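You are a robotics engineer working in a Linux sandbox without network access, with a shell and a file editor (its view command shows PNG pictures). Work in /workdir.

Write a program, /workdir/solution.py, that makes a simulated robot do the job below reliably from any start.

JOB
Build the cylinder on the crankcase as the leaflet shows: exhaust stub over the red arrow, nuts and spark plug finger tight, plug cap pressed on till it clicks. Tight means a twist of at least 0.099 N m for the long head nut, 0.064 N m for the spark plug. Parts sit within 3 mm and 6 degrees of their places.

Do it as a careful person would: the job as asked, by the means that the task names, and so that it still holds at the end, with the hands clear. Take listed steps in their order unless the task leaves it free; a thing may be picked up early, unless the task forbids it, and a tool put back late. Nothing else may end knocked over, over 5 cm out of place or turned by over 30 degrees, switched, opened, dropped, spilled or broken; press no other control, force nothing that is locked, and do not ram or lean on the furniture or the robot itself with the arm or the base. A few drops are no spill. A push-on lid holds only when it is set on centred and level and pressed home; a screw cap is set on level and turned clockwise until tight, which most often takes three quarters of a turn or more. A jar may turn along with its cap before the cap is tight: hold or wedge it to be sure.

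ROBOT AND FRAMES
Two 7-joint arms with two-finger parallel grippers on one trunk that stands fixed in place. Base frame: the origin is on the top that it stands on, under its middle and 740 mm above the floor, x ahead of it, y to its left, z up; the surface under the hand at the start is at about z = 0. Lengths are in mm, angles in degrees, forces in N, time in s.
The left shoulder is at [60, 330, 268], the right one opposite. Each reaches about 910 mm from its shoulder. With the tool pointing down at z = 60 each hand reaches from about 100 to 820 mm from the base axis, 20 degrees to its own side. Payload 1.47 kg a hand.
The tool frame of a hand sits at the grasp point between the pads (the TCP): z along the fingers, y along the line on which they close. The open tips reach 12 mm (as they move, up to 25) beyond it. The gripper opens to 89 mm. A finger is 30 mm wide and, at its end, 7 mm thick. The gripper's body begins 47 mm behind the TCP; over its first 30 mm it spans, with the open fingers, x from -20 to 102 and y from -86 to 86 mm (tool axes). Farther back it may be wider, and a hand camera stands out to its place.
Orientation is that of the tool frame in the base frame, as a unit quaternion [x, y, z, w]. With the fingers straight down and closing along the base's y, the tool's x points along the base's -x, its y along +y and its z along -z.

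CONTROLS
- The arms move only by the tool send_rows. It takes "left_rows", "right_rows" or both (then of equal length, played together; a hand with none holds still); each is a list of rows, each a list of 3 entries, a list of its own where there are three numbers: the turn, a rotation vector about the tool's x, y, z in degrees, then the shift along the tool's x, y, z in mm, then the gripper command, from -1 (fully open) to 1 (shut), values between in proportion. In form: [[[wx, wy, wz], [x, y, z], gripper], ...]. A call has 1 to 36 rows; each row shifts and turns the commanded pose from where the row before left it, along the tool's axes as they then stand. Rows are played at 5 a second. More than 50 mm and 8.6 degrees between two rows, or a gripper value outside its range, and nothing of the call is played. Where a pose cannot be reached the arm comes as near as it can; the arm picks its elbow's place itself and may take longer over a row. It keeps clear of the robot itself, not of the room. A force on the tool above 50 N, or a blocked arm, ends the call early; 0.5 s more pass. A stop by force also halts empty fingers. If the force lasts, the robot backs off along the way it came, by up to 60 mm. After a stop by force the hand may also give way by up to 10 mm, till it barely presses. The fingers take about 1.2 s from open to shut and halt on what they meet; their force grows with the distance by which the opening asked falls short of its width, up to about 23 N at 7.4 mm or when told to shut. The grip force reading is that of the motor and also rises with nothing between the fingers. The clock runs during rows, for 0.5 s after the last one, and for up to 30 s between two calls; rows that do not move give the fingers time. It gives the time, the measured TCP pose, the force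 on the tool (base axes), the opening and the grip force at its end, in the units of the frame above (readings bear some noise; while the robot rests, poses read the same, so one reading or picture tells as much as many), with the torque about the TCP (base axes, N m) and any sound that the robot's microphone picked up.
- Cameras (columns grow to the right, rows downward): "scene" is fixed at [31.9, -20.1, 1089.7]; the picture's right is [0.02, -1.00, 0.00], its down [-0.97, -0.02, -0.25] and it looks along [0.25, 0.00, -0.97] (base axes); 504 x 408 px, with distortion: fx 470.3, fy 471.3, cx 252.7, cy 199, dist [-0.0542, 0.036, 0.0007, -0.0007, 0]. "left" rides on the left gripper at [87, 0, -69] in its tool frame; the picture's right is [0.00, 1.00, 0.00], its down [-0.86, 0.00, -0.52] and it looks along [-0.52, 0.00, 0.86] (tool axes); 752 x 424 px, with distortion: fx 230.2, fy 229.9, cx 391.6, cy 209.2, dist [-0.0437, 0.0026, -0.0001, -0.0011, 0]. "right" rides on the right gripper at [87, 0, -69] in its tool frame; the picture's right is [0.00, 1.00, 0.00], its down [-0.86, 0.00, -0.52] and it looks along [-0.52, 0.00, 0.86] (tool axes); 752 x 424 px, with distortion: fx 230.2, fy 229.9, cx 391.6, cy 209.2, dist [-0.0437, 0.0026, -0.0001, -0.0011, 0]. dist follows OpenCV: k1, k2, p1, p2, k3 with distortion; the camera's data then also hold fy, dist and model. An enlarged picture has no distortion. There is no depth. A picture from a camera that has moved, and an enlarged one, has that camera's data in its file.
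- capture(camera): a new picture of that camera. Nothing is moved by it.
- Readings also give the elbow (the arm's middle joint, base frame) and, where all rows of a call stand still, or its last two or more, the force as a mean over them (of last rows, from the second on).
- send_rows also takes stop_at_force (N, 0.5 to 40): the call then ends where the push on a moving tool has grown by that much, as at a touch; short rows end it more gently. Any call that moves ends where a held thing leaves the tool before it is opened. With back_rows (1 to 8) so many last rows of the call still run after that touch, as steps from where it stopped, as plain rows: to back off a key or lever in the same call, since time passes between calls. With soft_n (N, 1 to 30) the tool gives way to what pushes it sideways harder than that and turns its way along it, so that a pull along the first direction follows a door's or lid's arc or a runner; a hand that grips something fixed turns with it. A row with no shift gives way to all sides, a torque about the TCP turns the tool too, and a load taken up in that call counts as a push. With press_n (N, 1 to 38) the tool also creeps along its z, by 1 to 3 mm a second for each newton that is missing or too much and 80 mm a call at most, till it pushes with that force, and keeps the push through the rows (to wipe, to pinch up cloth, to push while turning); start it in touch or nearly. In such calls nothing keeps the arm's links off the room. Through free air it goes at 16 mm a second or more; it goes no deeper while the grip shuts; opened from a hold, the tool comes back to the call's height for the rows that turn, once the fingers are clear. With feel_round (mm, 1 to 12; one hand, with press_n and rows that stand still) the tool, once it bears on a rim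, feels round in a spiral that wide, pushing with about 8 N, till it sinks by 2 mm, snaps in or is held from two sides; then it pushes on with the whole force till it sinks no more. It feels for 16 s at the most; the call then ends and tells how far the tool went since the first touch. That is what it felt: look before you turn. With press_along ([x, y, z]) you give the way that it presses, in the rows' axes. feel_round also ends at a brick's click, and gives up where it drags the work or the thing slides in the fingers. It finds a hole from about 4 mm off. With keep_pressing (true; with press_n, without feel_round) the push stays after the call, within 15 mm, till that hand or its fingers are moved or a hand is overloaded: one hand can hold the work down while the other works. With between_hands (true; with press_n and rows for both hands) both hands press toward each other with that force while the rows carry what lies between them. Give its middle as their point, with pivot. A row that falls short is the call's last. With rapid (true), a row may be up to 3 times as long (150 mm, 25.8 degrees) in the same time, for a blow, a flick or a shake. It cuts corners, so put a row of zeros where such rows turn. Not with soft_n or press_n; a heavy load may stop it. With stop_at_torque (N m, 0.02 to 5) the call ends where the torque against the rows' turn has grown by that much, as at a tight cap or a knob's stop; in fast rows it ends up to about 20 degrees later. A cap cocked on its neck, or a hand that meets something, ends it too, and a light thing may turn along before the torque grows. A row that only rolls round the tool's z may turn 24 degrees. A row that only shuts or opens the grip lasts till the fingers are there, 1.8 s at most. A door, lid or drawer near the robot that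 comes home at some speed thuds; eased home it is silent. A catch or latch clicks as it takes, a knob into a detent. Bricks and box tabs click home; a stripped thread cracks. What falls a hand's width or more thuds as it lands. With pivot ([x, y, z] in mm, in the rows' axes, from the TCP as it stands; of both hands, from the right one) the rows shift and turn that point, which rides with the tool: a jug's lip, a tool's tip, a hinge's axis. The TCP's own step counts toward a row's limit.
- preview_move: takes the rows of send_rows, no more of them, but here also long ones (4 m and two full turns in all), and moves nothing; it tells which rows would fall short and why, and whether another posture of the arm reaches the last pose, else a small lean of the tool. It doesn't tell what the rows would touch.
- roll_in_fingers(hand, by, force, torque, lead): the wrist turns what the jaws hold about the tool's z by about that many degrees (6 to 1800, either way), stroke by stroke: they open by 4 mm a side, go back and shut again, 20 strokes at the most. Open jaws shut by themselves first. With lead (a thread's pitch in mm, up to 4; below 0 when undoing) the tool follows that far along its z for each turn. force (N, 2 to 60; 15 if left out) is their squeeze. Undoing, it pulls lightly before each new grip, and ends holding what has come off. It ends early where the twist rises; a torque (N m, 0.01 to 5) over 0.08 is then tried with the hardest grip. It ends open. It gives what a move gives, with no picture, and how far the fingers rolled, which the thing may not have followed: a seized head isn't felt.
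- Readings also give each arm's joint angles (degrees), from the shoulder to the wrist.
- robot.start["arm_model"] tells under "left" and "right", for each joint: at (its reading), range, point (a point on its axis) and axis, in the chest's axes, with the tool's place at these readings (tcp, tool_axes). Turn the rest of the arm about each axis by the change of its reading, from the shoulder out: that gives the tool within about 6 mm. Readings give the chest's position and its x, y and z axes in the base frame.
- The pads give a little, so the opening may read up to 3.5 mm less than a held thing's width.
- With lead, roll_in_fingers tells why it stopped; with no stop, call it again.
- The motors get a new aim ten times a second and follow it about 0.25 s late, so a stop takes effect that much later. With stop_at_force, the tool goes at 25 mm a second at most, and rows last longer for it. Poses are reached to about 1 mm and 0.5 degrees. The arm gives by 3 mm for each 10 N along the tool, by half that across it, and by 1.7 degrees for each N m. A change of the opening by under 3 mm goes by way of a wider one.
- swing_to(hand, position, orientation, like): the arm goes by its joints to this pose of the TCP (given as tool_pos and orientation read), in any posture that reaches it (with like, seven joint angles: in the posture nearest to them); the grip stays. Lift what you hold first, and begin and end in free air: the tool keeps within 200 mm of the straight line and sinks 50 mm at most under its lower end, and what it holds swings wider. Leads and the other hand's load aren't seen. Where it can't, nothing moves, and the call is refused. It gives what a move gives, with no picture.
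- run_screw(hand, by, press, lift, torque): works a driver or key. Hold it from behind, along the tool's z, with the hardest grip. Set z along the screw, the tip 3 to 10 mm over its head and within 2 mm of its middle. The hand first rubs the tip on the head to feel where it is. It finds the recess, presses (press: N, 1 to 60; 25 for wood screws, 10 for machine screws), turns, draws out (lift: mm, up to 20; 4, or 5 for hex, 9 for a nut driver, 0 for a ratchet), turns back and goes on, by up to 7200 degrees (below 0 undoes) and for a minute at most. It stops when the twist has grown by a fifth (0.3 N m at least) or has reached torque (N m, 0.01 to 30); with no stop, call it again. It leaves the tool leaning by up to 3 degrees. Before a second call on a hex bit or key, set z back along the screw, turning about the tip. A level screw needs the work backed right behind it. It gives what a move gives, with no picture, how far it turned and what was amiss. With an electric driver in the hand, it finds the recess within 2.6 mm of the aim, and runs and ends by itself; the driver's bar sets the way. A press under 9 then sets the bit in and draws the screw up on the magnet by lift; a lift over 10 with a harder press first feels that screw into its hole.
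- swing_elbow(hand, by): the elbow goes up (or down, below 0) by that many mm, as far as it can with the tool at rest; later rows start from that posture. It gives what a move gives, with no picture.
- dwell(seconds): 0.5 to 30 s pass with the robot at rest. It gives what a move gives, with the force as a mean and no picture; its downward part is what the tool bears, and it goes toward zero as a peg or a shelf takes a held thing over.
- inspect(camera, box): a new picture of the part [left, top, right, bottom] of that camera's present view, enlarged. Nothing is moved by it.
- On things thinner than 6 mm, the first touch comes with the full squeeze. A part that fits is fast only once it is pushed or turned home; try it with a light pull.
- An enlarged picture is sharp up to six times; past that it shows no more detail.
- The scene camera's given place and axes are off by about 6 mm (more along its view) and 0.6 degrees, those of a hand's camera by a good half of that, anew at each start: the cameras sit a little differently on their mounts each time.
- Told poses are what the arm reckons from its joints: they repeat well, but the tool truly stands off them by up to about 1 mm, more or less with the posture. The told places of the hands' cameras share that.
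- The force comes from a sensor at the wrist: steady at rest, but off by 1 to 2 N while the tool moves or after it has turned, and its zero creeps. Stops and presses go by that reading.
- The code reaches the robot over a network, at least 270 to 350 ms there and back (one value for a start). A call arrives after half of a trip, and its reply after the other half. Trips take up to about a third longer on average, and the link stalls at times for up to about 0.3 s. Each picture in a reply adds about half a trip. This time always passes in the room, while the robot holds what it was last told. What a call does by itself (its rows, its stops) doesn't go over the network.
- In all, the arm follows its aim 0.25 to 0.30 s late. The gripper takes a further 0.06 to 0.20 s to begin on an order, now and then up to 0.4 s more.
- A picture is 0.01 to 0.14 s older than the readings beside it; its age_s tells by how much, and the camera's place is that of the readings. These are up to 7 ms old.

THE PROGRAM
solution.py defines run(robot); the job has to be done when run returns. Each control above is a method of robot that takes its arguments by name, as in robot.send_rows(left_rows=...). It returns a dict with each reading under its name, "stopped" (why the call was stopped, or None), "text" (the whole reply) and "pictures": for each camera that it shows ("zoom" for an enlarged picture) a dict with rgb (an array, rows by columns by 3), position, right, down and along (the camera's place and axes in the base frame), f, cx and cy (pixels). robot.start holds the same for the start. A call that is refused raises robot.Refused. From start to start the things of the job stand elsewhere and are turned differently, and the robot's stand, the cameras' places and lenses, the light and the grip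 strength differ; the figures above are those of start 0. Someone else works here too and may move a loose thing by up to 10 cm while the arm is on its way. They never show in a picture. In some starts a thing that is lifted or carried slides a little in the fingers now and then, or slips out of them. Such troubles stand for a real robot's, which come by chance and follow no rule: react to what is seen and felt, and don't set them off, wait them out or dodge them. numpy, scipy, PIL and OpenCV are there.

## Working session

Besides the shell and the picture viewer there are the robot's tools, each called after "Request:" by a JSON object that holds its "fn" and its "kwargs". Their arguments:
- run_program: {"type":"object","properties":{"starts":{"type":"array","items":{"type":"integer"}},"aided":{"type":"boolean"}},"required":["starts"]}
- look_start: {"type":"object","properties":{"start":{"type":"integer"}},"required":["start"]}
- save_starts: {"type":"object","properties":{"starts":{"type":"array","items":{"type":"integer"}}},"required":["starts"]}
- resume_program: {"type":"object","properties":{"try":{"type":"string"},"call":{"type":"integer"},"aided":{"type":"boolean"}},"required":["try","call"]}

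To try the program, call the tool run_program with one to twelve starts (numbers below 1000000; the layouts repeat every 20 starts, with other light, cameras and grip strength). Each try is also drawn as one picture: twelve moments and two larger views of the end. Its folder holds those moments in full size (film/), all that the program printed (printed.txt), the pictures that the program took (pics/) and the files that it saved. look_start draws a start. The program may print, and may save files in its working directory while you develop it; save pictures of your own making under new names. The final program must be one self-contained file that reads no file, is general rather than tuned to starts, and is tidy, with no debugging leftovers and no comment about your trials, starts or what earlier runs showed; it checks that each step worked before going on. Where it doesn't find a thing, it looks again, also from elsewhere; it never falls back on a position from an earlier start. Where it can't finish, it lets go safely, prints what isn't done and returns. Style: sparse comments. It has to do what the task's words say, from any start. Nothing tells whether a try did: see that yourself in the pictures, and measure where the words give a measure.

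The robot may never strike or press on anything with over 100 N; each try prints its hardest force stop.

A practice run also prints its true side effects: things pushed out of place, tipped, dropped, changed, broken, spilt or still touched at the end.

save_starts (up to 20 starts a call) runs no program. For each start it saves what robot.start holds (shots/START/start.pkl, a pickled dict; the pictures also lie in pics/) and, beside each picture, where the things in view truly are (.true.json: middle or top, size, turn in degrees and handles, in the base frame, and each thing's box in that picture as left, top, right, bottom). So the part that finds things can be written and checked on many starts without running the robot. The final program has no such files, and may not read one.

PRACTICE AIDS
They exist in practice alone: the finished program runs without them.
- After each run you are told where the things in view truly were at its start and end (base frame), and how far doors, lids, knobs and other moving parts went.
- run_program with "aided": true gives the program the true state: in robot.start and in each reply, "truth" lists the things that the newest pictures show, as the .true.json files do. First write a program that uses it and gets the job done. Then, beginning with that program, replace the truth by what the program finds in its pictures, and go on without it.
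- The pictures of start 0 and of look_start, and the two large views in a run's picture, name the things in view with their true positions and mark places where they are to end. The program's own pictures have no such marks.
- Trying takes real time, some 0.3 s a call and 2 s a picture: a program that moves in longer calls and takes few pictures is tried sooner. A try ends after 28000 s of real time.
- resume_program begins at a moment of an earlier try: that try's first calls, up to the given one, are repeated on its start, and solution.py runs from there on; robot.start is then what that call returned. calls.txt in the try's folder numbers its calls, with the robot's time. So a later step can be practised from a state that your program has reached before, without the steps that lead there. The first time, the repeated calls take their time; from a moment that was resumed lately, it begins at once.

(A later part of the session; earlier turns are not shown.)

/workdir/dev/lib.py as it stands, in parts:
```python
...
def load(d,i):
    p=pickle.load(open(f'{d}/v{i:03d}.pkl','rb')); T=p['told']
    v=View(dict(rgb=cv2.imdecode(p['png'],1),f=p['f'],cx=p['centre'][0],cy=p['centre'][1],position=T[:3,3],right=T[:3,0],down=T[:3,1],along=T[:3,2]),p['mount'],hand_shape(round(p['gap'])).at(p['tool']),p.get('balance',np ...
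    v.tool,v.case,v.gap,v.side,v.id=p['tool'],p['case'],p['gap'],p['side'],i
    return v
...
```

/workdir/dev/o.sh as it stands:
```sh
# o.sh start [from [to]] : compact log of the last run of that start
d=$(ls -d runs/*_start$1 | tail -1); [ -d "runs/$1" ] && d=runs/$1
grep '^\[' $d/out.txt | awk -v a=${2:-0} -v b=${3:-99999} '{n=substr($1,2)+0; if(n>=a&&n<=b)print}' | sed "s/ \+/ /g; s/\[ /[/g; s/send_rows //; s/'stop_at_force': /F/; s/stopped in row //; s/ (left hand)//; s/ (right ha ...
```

```bash
cd /workdir; for s in 4 2 12; do echo "--- $s"; sh dev/o.sh $s 17 | grep -v 'plan\|left_tool_pos'; done; W=900 sh dev/o.sh 4 | grep left_tool_pos;  for s in 10 6; do echo "--- $s"; W=330 sh dev/o.sh $s 17 | grep -v 'plan\|left_tool_pos'; done
```

```text
--- 4
[17 50s] elbow [20.9 -35.9 21.2 149.2 13.2 65.5 48. ] [-70.0 359.1 534.1]
[18 52s] > swing_elbow {} [left hand out of reach approached as far as the arm can: row 1] [273.2 119.0 213.8] [0.3 0.1 -0.1] 16.0
[20 53s] hold v6 [93. 94.] [-0.9 -0.3 -0. ] [0. -0. 0.] 16.0 T[-0.9 -0.1 0.8] y15 t1
[23 57s] stud [-0.5 0.3 -164. ] 0.62
[26 63s] cross (0 0) [0.8 -0.3 0.2] -> [0.8 -0.3 -0.3] F [-2.8 2.7 6.6]
[29 69s] cross (0.5 0) [1.3 0. 0.4] -> [1.6 -0.2 0.2] F [-2.1 2.1 6.9]
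[32 74s] cross (1 0) [1.5 -0.1 0.7] -> [2. -0.4 0.3] F [-2.2 2.1 6.8]
[35 80s] cross (1.5 0) [1.9 -0.2 0.9] -> [1.8 -0.4 0.1] F [-2.2 2.1 6.9]
[38 86s] cross (2 0) [2.1 -0.6 1. ] -> [2.6 -0.9 0.2] F [-2.1 2.1 6.5]
[41 92s] cross (-0.5 0) [-0.3 0. 1.3] -> [0. -0.1 -1.1] F [-1.3 1.8 4.4]
[44 97s] cross (-1 0) [-0.4 0.4 1. ] -> [-0.3 0.3 -2.5] F [-0.1 0.2 0.2]
[47 103s] cross (-1.5 0) [-1.2 -0.2 1.2] -> [-0.6 0. -0.9] F [-0.3 1.9 3.9]
[50 108s] cross (-2 0) [-0.9 -0.2 1.7] -> [-0.8 -0.2 -0.8] F [0.8 0.5 2.1]
[53 114s] cross (0 0.5) [0.8 0.5 1.5] -> [0.5 0.5 -1. ] F [-0.4 0. 2. ]
[56 120s] cross (0 1) [0.6 0.5 1.7] -> [0.4 0.5 -1.2] F [-0.6 -0.2 1.3]
[59 126s] cross (0 1.5) [1.1 1.3 1.5] -> [1. 1.1 -0.6] F [-0.9 0.1 2.4]
[62 132s] cross (0 2) [0.5 1.7 2.1] -> [0.3 1.5 -1.1] F [-0.3 -0.8 1.1]
[65 137s] cross (0 -0.5) [0.9 -0.4 2.1] -> [0.6 -0.5 -0.3] F [-0.8 1. 2.6]
[68 143s] cross (0 -1) [0.9 -1.3 2.4] -> [1. -1.3 0.4] F [-0.2 0.3 2.5]
[71 149s] cross (0 -1.5) [0.7 -1.1 2.6] -> [0.9 -1.3 0.2] F [-0.5 0.5 2.6]
[74 154s] cross (0 -2) [0.9 -1.6 2.3] -> [1. -2. 0.2] F [-0.5 0.4 2.6]
[77 158s] hold v8 [90. 91.] [-0. 0. -0.] [0. -0. 0.] 16.0 T[-1. 0.2 0.6] y15 t1
[80 166s] push (1.2 0) [2. 0.5 2.7] -> [2.6 0.1 -1.6] F [-2.1 2.6 8.7]
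[81 166s] hold v9 [39. 38. 50. 63. 63.] [-3.4 -0.2 2.3] [0. -15.1 -0. ] 16.0 T[2.5 1. 3.1] y15 t13
[84 175s] push (0 -1.2) [0.8 -0.8 1.6] -> [0.8 -1.5 -3.5] F [-0.5 1.1 4.4]
[85 175s] hold v10 [64. 62. 62. 63. 67.] [0. 0.1 0. ] [0. -0. 0.] 16.0 T[1.6 0.8 4.3] y16 t6
[88 183s] push (-1.2 0) [-0.4 0.9 1.9] -> [0. 0.3 -3.3] F [-0.7 1.5 4.5]
[89 183s] hold v11 [66. 64. 65. 67. 66.] [-0.1 -0.1 -0. ] [0. 0. 0.] 16.0 T[1.5 1.2 4.5] y16 t5
[91 187s] end real 339
--- 2
[17 58s] elbow [40.2 -18.6 14.5 135. 5. 63.1 -68.3] [17.1 349.1 562.0]
[18 59s] > swing_elbow {} [left hand out of reach approached as far as the arm can: row 1] [270.4 18.7 229.1] [-0.1 0.3 -0.2] 10.8
[20 61s] hold v6 [61. 78. 79. 79. 78.] [-1.4 0.3 1.6] [-0. 1.1 -0. ] 10.8 T[-0.7 -0. 1.8] y-61 t0
[23 65s] stud [0.4 0.5 -65. ] 0.44
[26 71s] cross (0 0) [-0.7 0.6 3.1] -> [-0.4 0.4 -0.2] F [0.1 -0.1 0.1]
[29 77s] cross (0.5 0) [-0.6 0.7 2.6] -> [-0.4 0.9 -0.3] F [0.2 0.1 -0.2]
[32 83s] cross (1 0) [0.5 0.7 2.8] -> [0. 1.2 -0.4] F [0.1 -0.3 0.1]
[35 88s] cross (1.5 0) [0.9 1.2 2.6] -> [0.8 1. -1. ] F [-0.2 -0.1 0.1]
[38 94s] cross (2 0) [1.1 1. 3.1] -> [0.8 1.2 -0.1] F [0.1 -0.1 0. ]
[41 100s] cross (-0.5 0) [-1.2 1.3 2.8] -> [-1. 1.3 -0.3] F [-0.1 0.1 0.1]
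[44 106s] cross (-1 0) [-1.8 1.8 3.7] -> [-1.6 1.4 -0.1] F [0. -0.1 0.3]
[47 111s] cross (-1.5 0) [-1.6 1.2 3.6] -> [-1.9 1.6 0.3] F [0. 0.1 0.1]
[50 117s] cross (-2 0) [-2.5 1.5 4. ] -> [-2.3 1.6 0.3] F [-0.1 0.2 0. ]
[53 123s] cross (0 0.5) [-0.5 1.9 3.7] -> [-0.5 1.8 0.2] F [-0. 0.1 -0.1]
[56 128s] cross (0 1) [0.3 3.1 3.8] -> [-0.2 2.5 0.3] F [0. -0.1 0.2]
[59 134s] cross (0 1.5) [-0.1 3.3 3.9] -> [-0.2 3.4 0.1] F [-0.1 0.1 -0.1]
[62 139s] cross (0 2) [0.1 3.4 3.3] -> [-0.1 4.2 -0.3] F [-0.1 -0.1 0.1]
[65 145s] cross (0 -0.5) [0.1 1.4 3.8] -> [-0.1 1.8 -0.1] F [-0.4 -0. 0.1]
[68 151s] cross (0 -1) [0.2 1.4 3.7] -> [0.2 1.7 0.4] F [-0. -0.1 0.3]
[71 157s] cross (0 -1.5) [-0.2 0.6 3.7] -> [-0.4 0.6 0.7] F [0.2 0.1 0.3]
[74 162s] cross (0 -2) [0.3 -0.2 4.1] -> [-0.2 0.1 0.3] F [0.1 -0.2 0.2]
[77 165s] hold v8 [80. 77.] [0.1 0. -0. ] [-0. -0. -0.] 10.8 T[-0.9 -0.3 1.1] y-62 t1
[80 174s] push (1.2 0) [1. 2.6 3.9] -> [1.1 1.6 -1.7] F [-2.3 -1.3 4. ]
[81 174s] hold v9 [78. 78.] [-0.1 -0. 0. ] [-0. 0. -0.] 10.8 T[-1.4 -0.5 1.7] y-62 t1
[84 182s] push (0 -1.2) [-0.5 1.6 3.7] -> [-0.2 1.3 -3.9] F [0.3 -0.1 -0.1]
[85 182s] hold v10 [81. 81.] [0. 0. -0.] [0. 0. -0.] 10.8 T[-0.8 -1.2 1.8] y-62 t1
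[88 190s] push (-1.2 0) [-0.8 2.6 2.9] -> [-0.7 2.2 -1.7] F [0.1 -1.9 2.9]
[89 190s] hold v11 [73. 75.] [-0. -0. 0.] [0. -0. -0.] 10.8 T[-1.5 -0.8 1.9] y-62 t1
[91 194s] end real 282
--- 12
[17 52s] elbow [41.5 -23.8 19. 138.8 8.8 64.3 -19.8] [-6.0 366.0 556.0]
[18 53s] > swing_elbow {} [left hand out of reach approached as far as the arm can: row 1] [221.0 15.5 228.4] [0.1 -0.2 -0.3] 12.8
[20 55s] hold v6 [63. 84. 85. 84. 85.] [-0.4 -0.2 1.4] [0.1 -0.2 2. ] 12.8 T[1.4 -0.3 1.5] y105 t0
[23 59s] stud [-0.2 0.5 -165.6] 0.83
[26 65s] cross (0 0) [0.2 -1.7 2.7] -> [-0. -1.5 -0.7] F [-0.1 -0.1 0.2]
[29 71s] cross (0.5 0) [0.7 -1.5 2.6] -> [0.8 -1.3 -0.8] F [0. 0.4 0.2]
[32 76s] cross (1 0) [0.8 -1.4 3.3] -> [0.9 -1.4 -0.5] F [-0.1 0.2 -0.1]
[35 82s] cross (1.5 0) [1. -1.7 3.5] -> [1.2 -1.6 0. ] F [0.1 -0.1 0.1]
[38 88s] cross (2 0) [2. -1.5 3.5] -> [1.9 -1.4 -0.9] F [0.1 -0. 0.5]
[41 93s] cross (-0.5 0) [-0.6 -1.4 3.2] -> [-0.2 -1.3 -0.1] F [-0.1 -0.3 0. ]
[44 98s] cross (-1 0) [-1.3 -1.2 3.3] -> [-1. -1.4 0. ] F [-0. 0.1 0.4]
[47 104s] cross (-1.5 0) [-1. -1.5 4. ] -> [-1.7 -1.5 0.1] F [0.1 0.2 0.3]
[50 110s] cross (-2 0) [-1.7 -1.4 3.9] -> [-1.8 -1.3 -0.1] F [0.1 0.2 0. ]
[53 115s] cross (0 0.5) [0.3 -1. 3.8] -> [-0. -1.3 -0.2] F [0.3 0.3 -0.1]
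[56 121s] cross (0 1) [-0. -0.4 3.6] -> [-0. -0.5 0.3] F [0.1 0.1 0.1]
[59 126s] cross (0 1.5) [-0. -0.6 4.3] -> [-0.3 -0.2 0.1] F [0.1 -0.1 0.1]
[62 132s] cross (0 2) [0.1 0. 4.2] -> [0.2 0.5 0.3] F [0.2 0. 0. ]
[65 137s] cross (0 -0.5) [0.2 -2.4 4.1] -> [0.1 -2.2 0.4] F [0. 0. 0.1]
[68 143s] cross (0 -1) [-0.1 -2.7 4.3] -> [-0. -2.7 0.5] F [0.2 -0.3 -0.1]
[71 148s] cross (0 -1.5) [-0. -3.1 4.3] -> [0.4 -3.3 0.7] F [0.2 -0.1 0.1]
[74 154s] cross (0 -2) [0.1 -2.9 4.5] -> [0.2 -3.3 1.4] F [0.1 -0.2 0. ]
[77 158s] hold v8 [84. 84.] [0. 0. 0.] [0. 0. -0.5] 12.8 T[1.3 0. 1.7] y107 t1
[80 166s] push (1.2 0) [1.1 -1.5 4.2] -> [1. -1.1 -1.9] F [-0.7 1.7 4.8]
[81 166s] hold v9 [86. 86.] [0. 0. 0.] [0. 0. -0.] 12.8 T[0.7 0.2 1. ] y107 t0
[84 174s] push (0 -1.2) [-0. -2.9 4. ] -> [0.2 -3.3 -0.8] F [-1.1 2.5 6.6]
[85 174s] hold v10 [86. 86.] [-0. 0. -0.] [-0. -0. 0.] 12.8 T[1.2 0.6 1.9] y107 t0
[88 183s] push (-1.2 0) [-1.1 -1.9 3.8] -> [-0.8 -2. -1. ] F [-1.6 2. 6.6]
[89 183s] hold v11 [86. 86.] [0. -0. 0.] [-0. -0. 0.] 12.8 T[0.6 0.2 1.7] y107 t0
[91 187s] end real 293
[18 52s] elbow [34.4 -33.9 9.4 149.4 5.5 64.2 54.9] [-44.1 391.0 540.1] (1.6821617596637513 0.27731640894262494) [stopped text time left_tool_pos left_orientation left_wrist_force left_wrist_torque left_finger_gap left_finger_force left_joint angles left_elbow left hand out of reach approached as far as the arm can right_tool_pos right_orientation right_wrist_force right_wrist_torque right_finger_gap right_finger_force right_joint angles right_elbow chest position chest axes truth pictures]
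[19 53s] (1.5272568859142708 0.27731640894262494) [stopped text time left_tool_pos left_orientation left_wrist_force left_mean force left_wrist_torque left_finger_gap left_finger_force left_joint angles left_elbow right_tool_pos right_orientation right_wrist_force right_mean force right_wrist_torque right_finger_gap right_finger_force right_joint angles right_elbow "left joints allow a turn about the tools z of" chest position chest axes truth pictures]
--- 10
[17 50s] elbow [26.7 -27.8 21.7 143.1 11.3 63.4 56.3] [-32.0 355.0 549.9]
[18 51s] > swing_elbow {} [left hand out of reach approached as far as the arm can: row 1] [271.6 69.2 218.5] [0.3 0.1 0.1] 16.1
[20 52s] hold v6 [93. 94.] [-0.7 0.4 0. ] [0. 0. -0.] 16.1 T[-0.4 -1.3 0.7] y15 t0
[23 59s] > {soft_n: 2 F6} [10: touch] [273.7 69.6 198.0] [-0.6 0.4 0.8] 16.1
[23 59s] soft 2 (1.2 0) [1.3 -1.1 2.9] -> [1.6 -1.2 0.3] F [-0.6 0.3 0.8] [273.7 69.6 198. ] y15 t179.7
[24 59s] hold v7 [92. 94.] [-0. 0. 0.] [0. 0. -0.] 16.1 T[-0.7 -0.9 0.2] y15 t0
[27 67s] soft 1.2 (0 -1.5) [0.2 -1.7 2.3] -> [-0.6 -1. -2. ] F [1. 0.7 0.2] [271.4 69.7 195.7] y15 t179.7
[28 67s] hold v8 [93. 94.] [-0. -0. -0.] [0. 0. -0.] 16.1 T[-1.4 -0.8 0.6] y15 t1
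[31 74s] soft 2 (-1.5 0) [-1.5 -0.5 3. ] -> [-0.7 -0.7 -2.9] F [1.5 -1.1 0.4] [271.3 70. 194.8] y15 t179.8
[32 74s] hold v9 [85. 86.] [-0. 0. -0.] [0. 0. -0.] 16.1 T[-1.2 -1.2 0.4] y15 t0
[35 89s] > {press_n: 3 feel_round: 3} [the left tool went since the first touch: [-1.3 -0.6 -46.7]] [271.8 69.7 150.5] [-0.2 0.1 0.2] 16.1
[35 89s] round 3 (1.2 0) [0.6 0. 1.4] -> [-0.4 -1. -47.2] F [-0.7 0.1 0.7]
[36 89s] hold v10 [56. 58. 58. 58. 58.] [-0.1 -0. 0. ] [-0. -0. -0.] 16.1 T[-0.7 -1.3 0.5] y15 t0
[39 106s] > {press_n: 3 feel_round: 3} [the left tool went since the first touch: [-1.5 -2.0 -48.0]] [271.4 70.2 150.0] [0.3 0.2 -0.3] 16.1
[39 106s] round 3 (0 2) [0.3 1.6 1.8] -> [-0.7 -0.5 -47.7] F [-0.2 -0.5 0.8]
[40 106s] hold v11 [57. 58. 58. 58. 59.] [-0. 0. -0.] [-0. -0. -0.] 16.1 T[-1.2 -1.6 0.2] y15 t0
[43 121s] > {press_n: 3 feel_round: 3} [the left tool went since the first touch: [1.9 -0.4 -46.3]] [271.8 70.2 151.7] [0.1 0.1 -0.2] 16.1
[43 121s] round 3 (-2.5 1) [-2.5 0.5 2. ] -> [-0.3 -0.5 -46. ] F [-0.1 0. 0.6]
[44 121s] hold v12 [58. 58. 56. 58. 58.] [-0.1 -0. -0. ] [-0. 0. 0.] 16.1 T[-0.3 -1.8 0.3] y15 t0
[47 138s] > {press_n: 2 feel_round: 3} [the left tool went since the first touch: [0.0 0.3 -44.9]] [272.3 69.5 151.9] [-0.1 0.3 -0.5] 16.1
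[47 138s] round 2 (0 -2) [-0.2 -1.7 2.7] -> [0.1 -1.2 -45.8] F [0. 0.3 0.7]
[48 138s] hold v13 [60. 60. 60. 59. 60.] [-0. -0. -0.] [-0. 0. -0.] 16.1 T[-0.9 -0.8 0.4] y15 t0
[51 149s] > {press_n: 8 feel_round: 3} [the left tool went since the first touch: [-2.1 -0.9 -5.1] 4: it sank and bears again or is held from two sides] [272.6 70.3 192.8] [0.1 -0.3 0.0] 16.1
[51 149s] round 8 (2 1) [2.2 0.8 1.9] -> [0. -0.7 -4.9] F [-0.3 -0.2 7.3]
[52 149s] hold v14 [19. 36. 67. 68. 67.] [1.4 0.1 -2.4] [-0. -24.9 -0.2] 16.1 T[-2.1 -1.8 -0.6] y13 t29
[54 154s] end real 277
--- 6
[17 53s] elbow [24. -29. 23.8 141.9 12.6 65.8 99.8] [-40.0 350.9 548.0]
[18 54s] > swing_elbow {} [left hand out of reach approached as far as the arm can: row 1] [269.5 69.8 227.3] [-0.2 -0.2 -0.3] 10.9
[20 56s] hold v6 [72. 83. 83. 83. 83.] [0.6 -0.3 1.1] [-0. 1.4 -0. ] 10.9 T[0.2 0.1 0.7] y30 t0
[23 64s] soft 2 (1.2 0) [0.2 0.5 1.7] -> [0.5 0.4 -4. ] F [0.3 0.3 0.2] [271. 69.6 204.6] y60 t178.7
[24 64s] hold v7 [83. 84.] [-0. -0. 0.] [-0. 0. -0.] 10.9 T[0.4 -0.4 0.4] y30 t1
[27 73s] soft 1.2 (0 -1.5) [-0.2 -1.5 1.9] -> [-0.9 -1.4 -0.6] F [0.5 -0. 1.3] [269.6 67.8 208. ] y60 t178.7
[28 73s] hold v8 [85. 86.] [0. 0. -0.] [-0. 0. -0.] 10.9 T[0.9 -0.7 1.2] y30 t1
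[31 81s] soft 2 (-1.5 0) [-1.5 -0.2 2. ] -> [-2.2 0. -0.5] F [1. -0.2 2.5] [268.4 69.5 208.1] y60 t178.2
[32 81s] hold v9 [81. 80.] [-0. -0. 0.] [-0. 0. -0.] 10.9 T[0.2 -0. 1.1] y29 t2
[35 95s] > {press_n: 3 feel_round: 3} [the left tool went since the first touch: [-1.4 -0.6 -46.8]] [270.9 69.0 160.1] [0.0 0.0 0.3] 10.9
[35 95s] round 3 (1.2 0) [1.8 0.3 2.1] -> [0.2 -0.1 -48.5] F [-0.2 -0. 0.7]
[36 95s] hold v10 [55. 57. 57. 48. 55.] [-0.1 -0. 0. ] [-0. 0. -0.] 10.9 T[0.8 0.3 0.8] y29 t1
[39 111s] > {press_n: 3 feel_round: 3} [the left tool went since the first touch: [0.5 -1.6 -45.2]] [271.0 69.0 162.0] [0.1 0.0 0.5] 10.9
[39 111s] round 3 (0 2) [-0.3 1.9 2. ] -> [0.4 -0.3 -46.6] F [0.2 -0.5 0.8]
[40 111s] hold v11 [58. 55. 58. 55. 55.] [0.3 0. -0. ] [0. -0. -0.] 10.9 T[0.8 0.1 0.5] y29 t1
[43 129s] > {press_n: 3 feel_round: 3} [the left tool went since the first touch: [2.9 -0.5 -44.9]] [270.4 68.9 163.2] [1.7 2.1 1.3] 10.9
[43 129s] round 3 (-2.5 1) [-2.8 1.2 1.6] -> [0.2 -0.1 -45.4] F [0.3 0.2 1.2]
[44 129s] hold v12 [58. 54. 54. 54. 55.] [-0. 0. 0.] [0. -0. -0.] 10.9 T[-0.1 0.3 1. ] y29 t1
[47 147s] > {press_n: 2 feel_round: 3} [the left tool went since the first touch: [0.7 2.1 -43.6]] [270.4 69.0 164.5] [0.3 0.1 0.4] 10.9
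[47 147s] round 2 (0 -2) [-1. -2. 1.4] -> [0.3 0.1 -44.1] F [0.1 0.7 0.8]
[48 147s] hold v13 [54. 61. 55. 57. 45.] [0.5 0. -0. ] [0. 0. -0.] 10.9 T[0.9 -0.3 0.6] y29 t3
[51 162s] > {press_n: 8 feel_round: 3} [the left tool went since the first touch: [-1.8 -0.1 -77.0]] [270.2 68.8 130.2] [0.2 0.0 0.3] 11.3
[51 162s] round 8 (2 1) [1.5 0.8 2.1] -> [-0. 0.5 -78.4] F [0.1 0.1 0.9]
[52 162s] hold v14 [46. 53. 55. 45. 50.] [-0.3 -0. 0. ] [-0. 0. -0.] 11.3 T[0.2 -0. 1.1] y29 t3
[54 168s] end real 303
```

```bash
cd /workdir
grep -n "stroke" runs/011_start4/out.txt | cut -c1-260 | head -12; cat dev/e3.py | head -40; python3 - <<'E'
import pickle
s=pickle.load(open('shots/4/start.pkl','rb')); print(s['arm_model']['left']['range'])
import glob
for f in sorted(glob.glob('runs/014_start9/state*.pkl'),key=lambda f:int(f.split('state')[-1][:-4]))[-3:]:
    st=pickle.load(open(f,'rb')); print(f,st['arms'][0]['joints'])
E
```

```text
1:[1 604s]   > roll_in_fingers right {'hand': 'right', 'by': 1800, 'lead': 1.25, 'torque': 0.13} ['fingers rolled: 671.0', 'strokes: 6', 'stopped: the twist at the wrist rose to the torque asked for'] [271.2, 118.4, 196.6] [0.1, -0.4, -0.2] [0.07, 0.02, 0.0] 2
2:[1 604s] [271.2 118.4 196.6] yaw -24.2 tilt 179.3 [ 38.5   7.2  27.5 114.6  -4.6  58.8  92.5] 21.1 261.54 {'stopped': 'the twist at the wrist rose to the torque asked for', 'time': 604.2, 'fingers rolled': 671.0, 'strokes': 6, 'truth': [{'name': 'green base 
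11:[25 644s] stroke True [330.3  60.5 207.6] yaw -104.5 tilt 178.7 [-1.   4.3 -0.4] [-0.27, 0.08, -0.01] 12.7 [ 36.1   2.7  19.  117.3   0.4  60.7 159.3]
13:[27 653s] stroke True [329.8  61.5 206.4] yaw -104.6 tilt 178.8 [-0.1  5.8 -0.3] [-0.19, 0.01, 0.0] 13.2 [ 34.5   3.   20.8 117.2   0.   60.6 159.9]
15:[29 661s] stroke True [330.1  61.3 204.7] yaw -104.4 tilt 178.8 [-0.9  5.9  0. ] [-0.27, 0.06, -0.01] 13.2 [ 33.5   3.   21.8 117.5  -0.1  60.2 159.7]
17:[31 670s] stroke True [330.   61.2 203.9] yaw -104.3 tilt 178.7 [-0.4  6.  -0.2] [-0.28, -0.07, -0.02] 13.2 [ 32.8   3.1  22.4 117.5   0.   60.1 159.5]
19:[33 679s] stroke True [330.   60.8 202.2] yaw -104.4 tilt 178.8 [-2.3  2.5 -0.1] [-0.24, -0.11, 0.0] 13.2 [ 32.6   3.4  22.7 117.4  -0.3  60.2 159.8]
21:[35 688s] stroke True [330.1  60.8 200.9] yaw -104.4 tilt 178.6 [-1.5  3.   0. ] [-0.26, 0.02, -0.01] 13.2 [ 32.5   3.5  22.8 117.6  -0.3  60.  159.9]
23:[37 696s] stroke True [330.1  61.  200. ] yaw -104.2 tilt 178.9 [ 1.4  5.9 -0.2] [-0.17, -0.01, -0.03] 13.2 [ 32.6   3.3  22.7 118.   -0.3  59.5 159.7]
26:[39 705s] stroke False [329.6  60.4 199. ] yaw -52.4 tilt 178.9 [ 0.6  2.6 -0.3] [-0.4, 0.17, -0.06] 13.2 [ 31.    3.4  24.4 118.1  -0.5  59.4 108. ]
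32:[45 725s]   > roll_in_fingers right {'hand': 'right', 'by': 1800, 'lead': 1.25, 'torque': 0.13} ['fingers rolled: 2.0', 'strokes: 2', 'stopped: the twist at the wrist rose to the torque asked for'] [329.6, 60.4, 198.6] [0.8, 2.8, 0.1] [-0.48, 0.06, -0.02] 2
33:[45 725s] [329.6  60.4 198.6] yaw -69.1 tilt 179.2 [ 31.5   3.1  24.  118.6  -0.6  58.8 124.9] 21.1 35.47 {'stopped': 'the twist at the wrist rose to the torque asked for', 'time': 725.0, 'fingers rolled': 2.0, 'strokes': 2, 'truth': [{'name': 'green base g
def roll(A,torque,n=4):
    for i in range(n):
        t=_time.time()
        r=A.read(RB.roll_in_fingers(hand=A.side,by=1800,lead=1.25,torque=torque)); A.aim=A.tool; A.grip=1-2*A.gap/OPEN; log(A.tool,A.joints,A.gap,_time.time()-t,{k:v for k,v in r.items() if not k.startswith(('left','right','text','chest'))})
        if len([l for l in r['text'].split('\n') if not l.startswith(('left_','right_','chest','time'))])>2 or r['stopped']: break
def run(robot):
    setup(robot,STATE); R.grip=1-2*R.gap/OPEN
    roll(R,0.13,3)
    log(R.look(apply(R.case,[*STUDS[0],180]),25).id,tr('nut'))
    R.move(shifted(R.aim,Z*30))
    h=pick(R,NUT,P(432,-17,10,104),18,20,[0,0,9],180,13,27,60)
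    put(R,NUT,h,18,20,STUDS[1],180+55+140,STUD_TOP,163,22,'nut',release=False)
    t=_time.time()
    for i in range(9):
        ok=R.send([[[0,0,23.07],[0,0,1.25*23.07/360],1]]*13,stop_at_torque=0.06); log('stroke',ok,R.tool,R.force,R.reply['right_wrist_torque'],R.gap,R.joints)
        if not ok: break
        g=1-2*21/OPEN
        R.send([[[0,0,0],[0,0,0],g]]+[[[0,0,-23.07],[0,0,0],g]]*13+[[[0,0,0],[0,0,0],g],[[0,0,0],[0,0,0],1]]); log('back',R.tool,R.force,R.reply['right_wrist_torque'],R.gap,R.joints)
    log(R.look(apply(R.case,[*STUDS[1],180]),25).id,tr('nut'),_time.time()-t)
    for i in range(3):
        R.send([[[0,0,1],[0,0,0],1]]*3+[[[0,0,0],[0,0,0],1]]*2); log('more',R.tool,R.force,R.reply['right_wrist_torque'],R.gap)
    R.open_to(21); log(R.reply['right_wrist_torque']); roll(R,0.13,1)
    log(R.look(apply(R.case,[*STUDS[1],180]),25).id,tr('nut'))
    R.move(shifted(R.aim,Z*30))
    h=pick(R,PLUG,P(419,-98,10,-147),42,64,[0,0,33],60,12,30,60)
    put(R,PLUG,h,42,64,(0,0),0,164,140,22,'spark',release=False)
    log(R.look(apply(R.case,[0,0,180]),45).id,tr('spark'))
    roll(R,0.09,4)
    log(R.look(apply(R.case,[0,0,180]),45).id,tr('spark'))
    R.move(shifted(R.aim,Z*50))
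    h=pick(R,CAP,P(424,-273,10),42,56,[0,0,24],0,19.6,36)
    h=put(R,CAP,h,42,56,(0,0),0,206,160,22,'cap',release=False)
    log(R.look(apply(R.case,[0,0,200]),45).id,tr('cap'))
    for i in range(8):
        ok=R.send([[[0,0,0],[0,0,1],1]]*2+[[[0,0,0],[0,0,0],1]]); log(R.tool,R.force)
        if R.force[2]>30: break
    log(R.look(apply(R.case,[0,0,200]),45).id,tr('cap'))
    R.open_to(30); R.move(shifted(R.aim,Z*50)); log(R.look(apply(R.case,[0,0,200]),45).id,tr('cap'))
[[-175.0, 175.0], [-116.0, 118.0], [-175.0, 175.0], [-3.0, 181.0], [-175.0, 175.0], [-95.0, 178.0], [-175.0, 175.0]]
runs/014_start9/state230.pkl [  5.1 -21.2  34.2 135.3  15.7  64.3  60.4]
runs/014_start9/state246.pkl [ 12.1 -21.8  40.3 134.6  15.9  63.1  58.3]
runs/014_start9/state271.pkl [ 41.3 -26.6   8.8 141.6   4.   64.9 -85. ]
```

```bash
cd /workdir && grep -n " back " runs/011_start4/out.txt | cut -c1-200 | head -4; for s in 7 9 13; do grep -h 'grasped\|lowered' runs/014_start$s/out.txt | sed 's/.*\[//; s/ \+/ /g' | tr '\n' '|' ; echo; done | cut -c1-1100
```

```text
12:[26 649s] back [331.   60.7 207.5] yaw -164.2 tilt 178.6 [-0.35  1.49  0.14] [0.01, -0.07, 0.0] 12.7 [  27.7    3.3   27.6  116.7   -0.5   61.2 -140.2]
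14:[28 658s] back [331.   60.7 205.9] yaw -164.4 tilt 178.7 [ 0.22  1.06 -0.45] [0.0, 0.06, -0.01] 12.7 [  26.     3.3   29.3  117.1   -0.8   60.7 -139.8]
16:[30 667s] back [330.9  60.6 205. ] yaw -164.2 tilt 178.7 [-0.09  0.8   0.23] [0.07, -0.06, 0.01] 12.7 [  24.7    3.4   30.7  117.2   -0.8   60.6 -140.1]
18:[32 676s] back [330.6  60.6 203.3] yaw -164.6 tilt 178.7 [ 0.16  0.85 -0.31] [-0.04, 0.05, 0.01] 12.7 [  24.     3.4   31.4  117.5   -0.9   60.2 -139.6]
 37. -9.7 -8. 148.1 -1.7 41.5 15.8]| 53.1 0.1 8.9 123.8 0.6 57.3 16.3]| 49.7 12.4 27.9 123.6 -8.1 45.7 -7.6]| 33.4 -2.1 16.5 134.9 0.4 48.4 -10.7]| 5.7 -28.2 -9.8 164. -6.3 54.1 1.4]| 40. -5.1 13. 137.7 -5.7 55. -33.9]| 28.2 -15.2 -8. 150. -3.3 45.3 -66.9]| 38.3 -14.9 15.8 146.7 4.9 47.9 -39.4]| 4.7 -11.4 -7.3 151.1 -2.8 40.3 -0.2]| 36.4 -12.3 14.4 140.5 1.8 52.8 -40.8]| 20.2 -41.5 19.4 170.6 16.9 50.7 20.5]| 39.8 -19. 13.2 143.9 6. 54.3 -41.1]| 48.8 8.4 15.8 127.8 -3.1 43.9 -113.4]| 44. -28.4 13.1 149.7 -4. 54.7 -106.9]| 13.9 29.9 58.7 114. -31.6 53.9 89. ]| -1.7 -36. 47.7 145.2 29. 63.9 41.5]|-66.6 -38.3 126.2 100.8 35.7 59.5 46.6]|-18. -17.5 63.9 131. 18.7 58.3 49.7]| 34.3 47.9 52. 84.9 -39.5 66.9 92.8]|
 62.1 -25.9 7.5 162.4 4.5 43.3 5.5]| 58. -6.5 3. 134.2 3.9 43.7 -16.5]| 61.5 7.3 14.9 128.6 -3.1 44.2 33.3]| 44.7 1.1 6.9 132.3 -0.4 46.8 66.7]| 9.9 -28.9 -14.5 164. -8.7 54.4 3.5]| 42.7 -4.9 10.3 137.4 -5.4 55.4 -34.1]| 29. -7.9 -6.3 143. -1.3 44.9 -52.2]| 43. -15.3 11.3 147.3 3.5 47.5 -38. ]| 6.7 -11.9 -9.5 151.3 -2.9 40.3 0.1]| 40.5 -13.7 9.1 142.2 4. 51.2 -42.3]| 0.1 -23.1 34.2 157. 18.2 43.7 106.1]| -1.2 -15.8 46.4 136.6 13.8 55.3 126.2]| 18.6 12.2 47. 127.1 -12.5 45.4 73.7]| 12.1 -25.5 32.7 143.5 20.9 63.6 46.8]| 25.6 22.8 44.9 115.3 -20.7 50. 81.7]| 6.7 -9.9 41.7 131.2 8.3 56.9 58.5]| 32.1 33.2 44. 101.8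 -27.4 56.3 87.2]| 4.9 -18.8 35.7 138.6 15.6 58.7 60.8]| 40.4 42.9 41.8 85.9 -30.5 62.9 88.8]| 11.6 -19.2 42.3 137.9 15.5 57.4 59. ]| 41.3 39.4 46.9 94.3 -32.1 60.7 91.4]| 8.7 -31.9 38. 144.1 21.5 63.7 45. ]|
 20.8 36.8 -20.2 85.5 12.6 90.1 -2.2]| 27.4 -5. -21.7 142.9 -2.6 41.7 -22.1]| 57. -1.2 5.1 124.5 -0.1 56.6 -58.2]| 25.3 -13.1 -32.4 149.9 -10. 41.7 -88.6]| 50.1 0.6 1.4 132.9 0.1 46.3 -68.7]| 65.9 62.1 14.6 43.5 -13.4 75.5 76.2]| 41.8 1.5 15.4 132. -1.3 46.3 58. ]|46.7 30.2 15.6 93.5 -9.4 57.5 66.6]| 45. -2.3 15.5 134.5 0.3 47.2 149.7]| 10. -11.4 -12.8 151.1 -3.9 40.2 0.5]| 43. -13.4 6.7 142.5 3. 50.5 -42.2]| 55. 27.3 26.2 103. -28.6 53.6 17.8]| 31.6 -0.2 22.6 125.6 -0.8 53.7 -35.4]| 21.3 -23. 30.5 157.7 16.6 43.4 37.8]| 17.4 -41.1 18.3 170.8 15.4 50. 21.3]|
```

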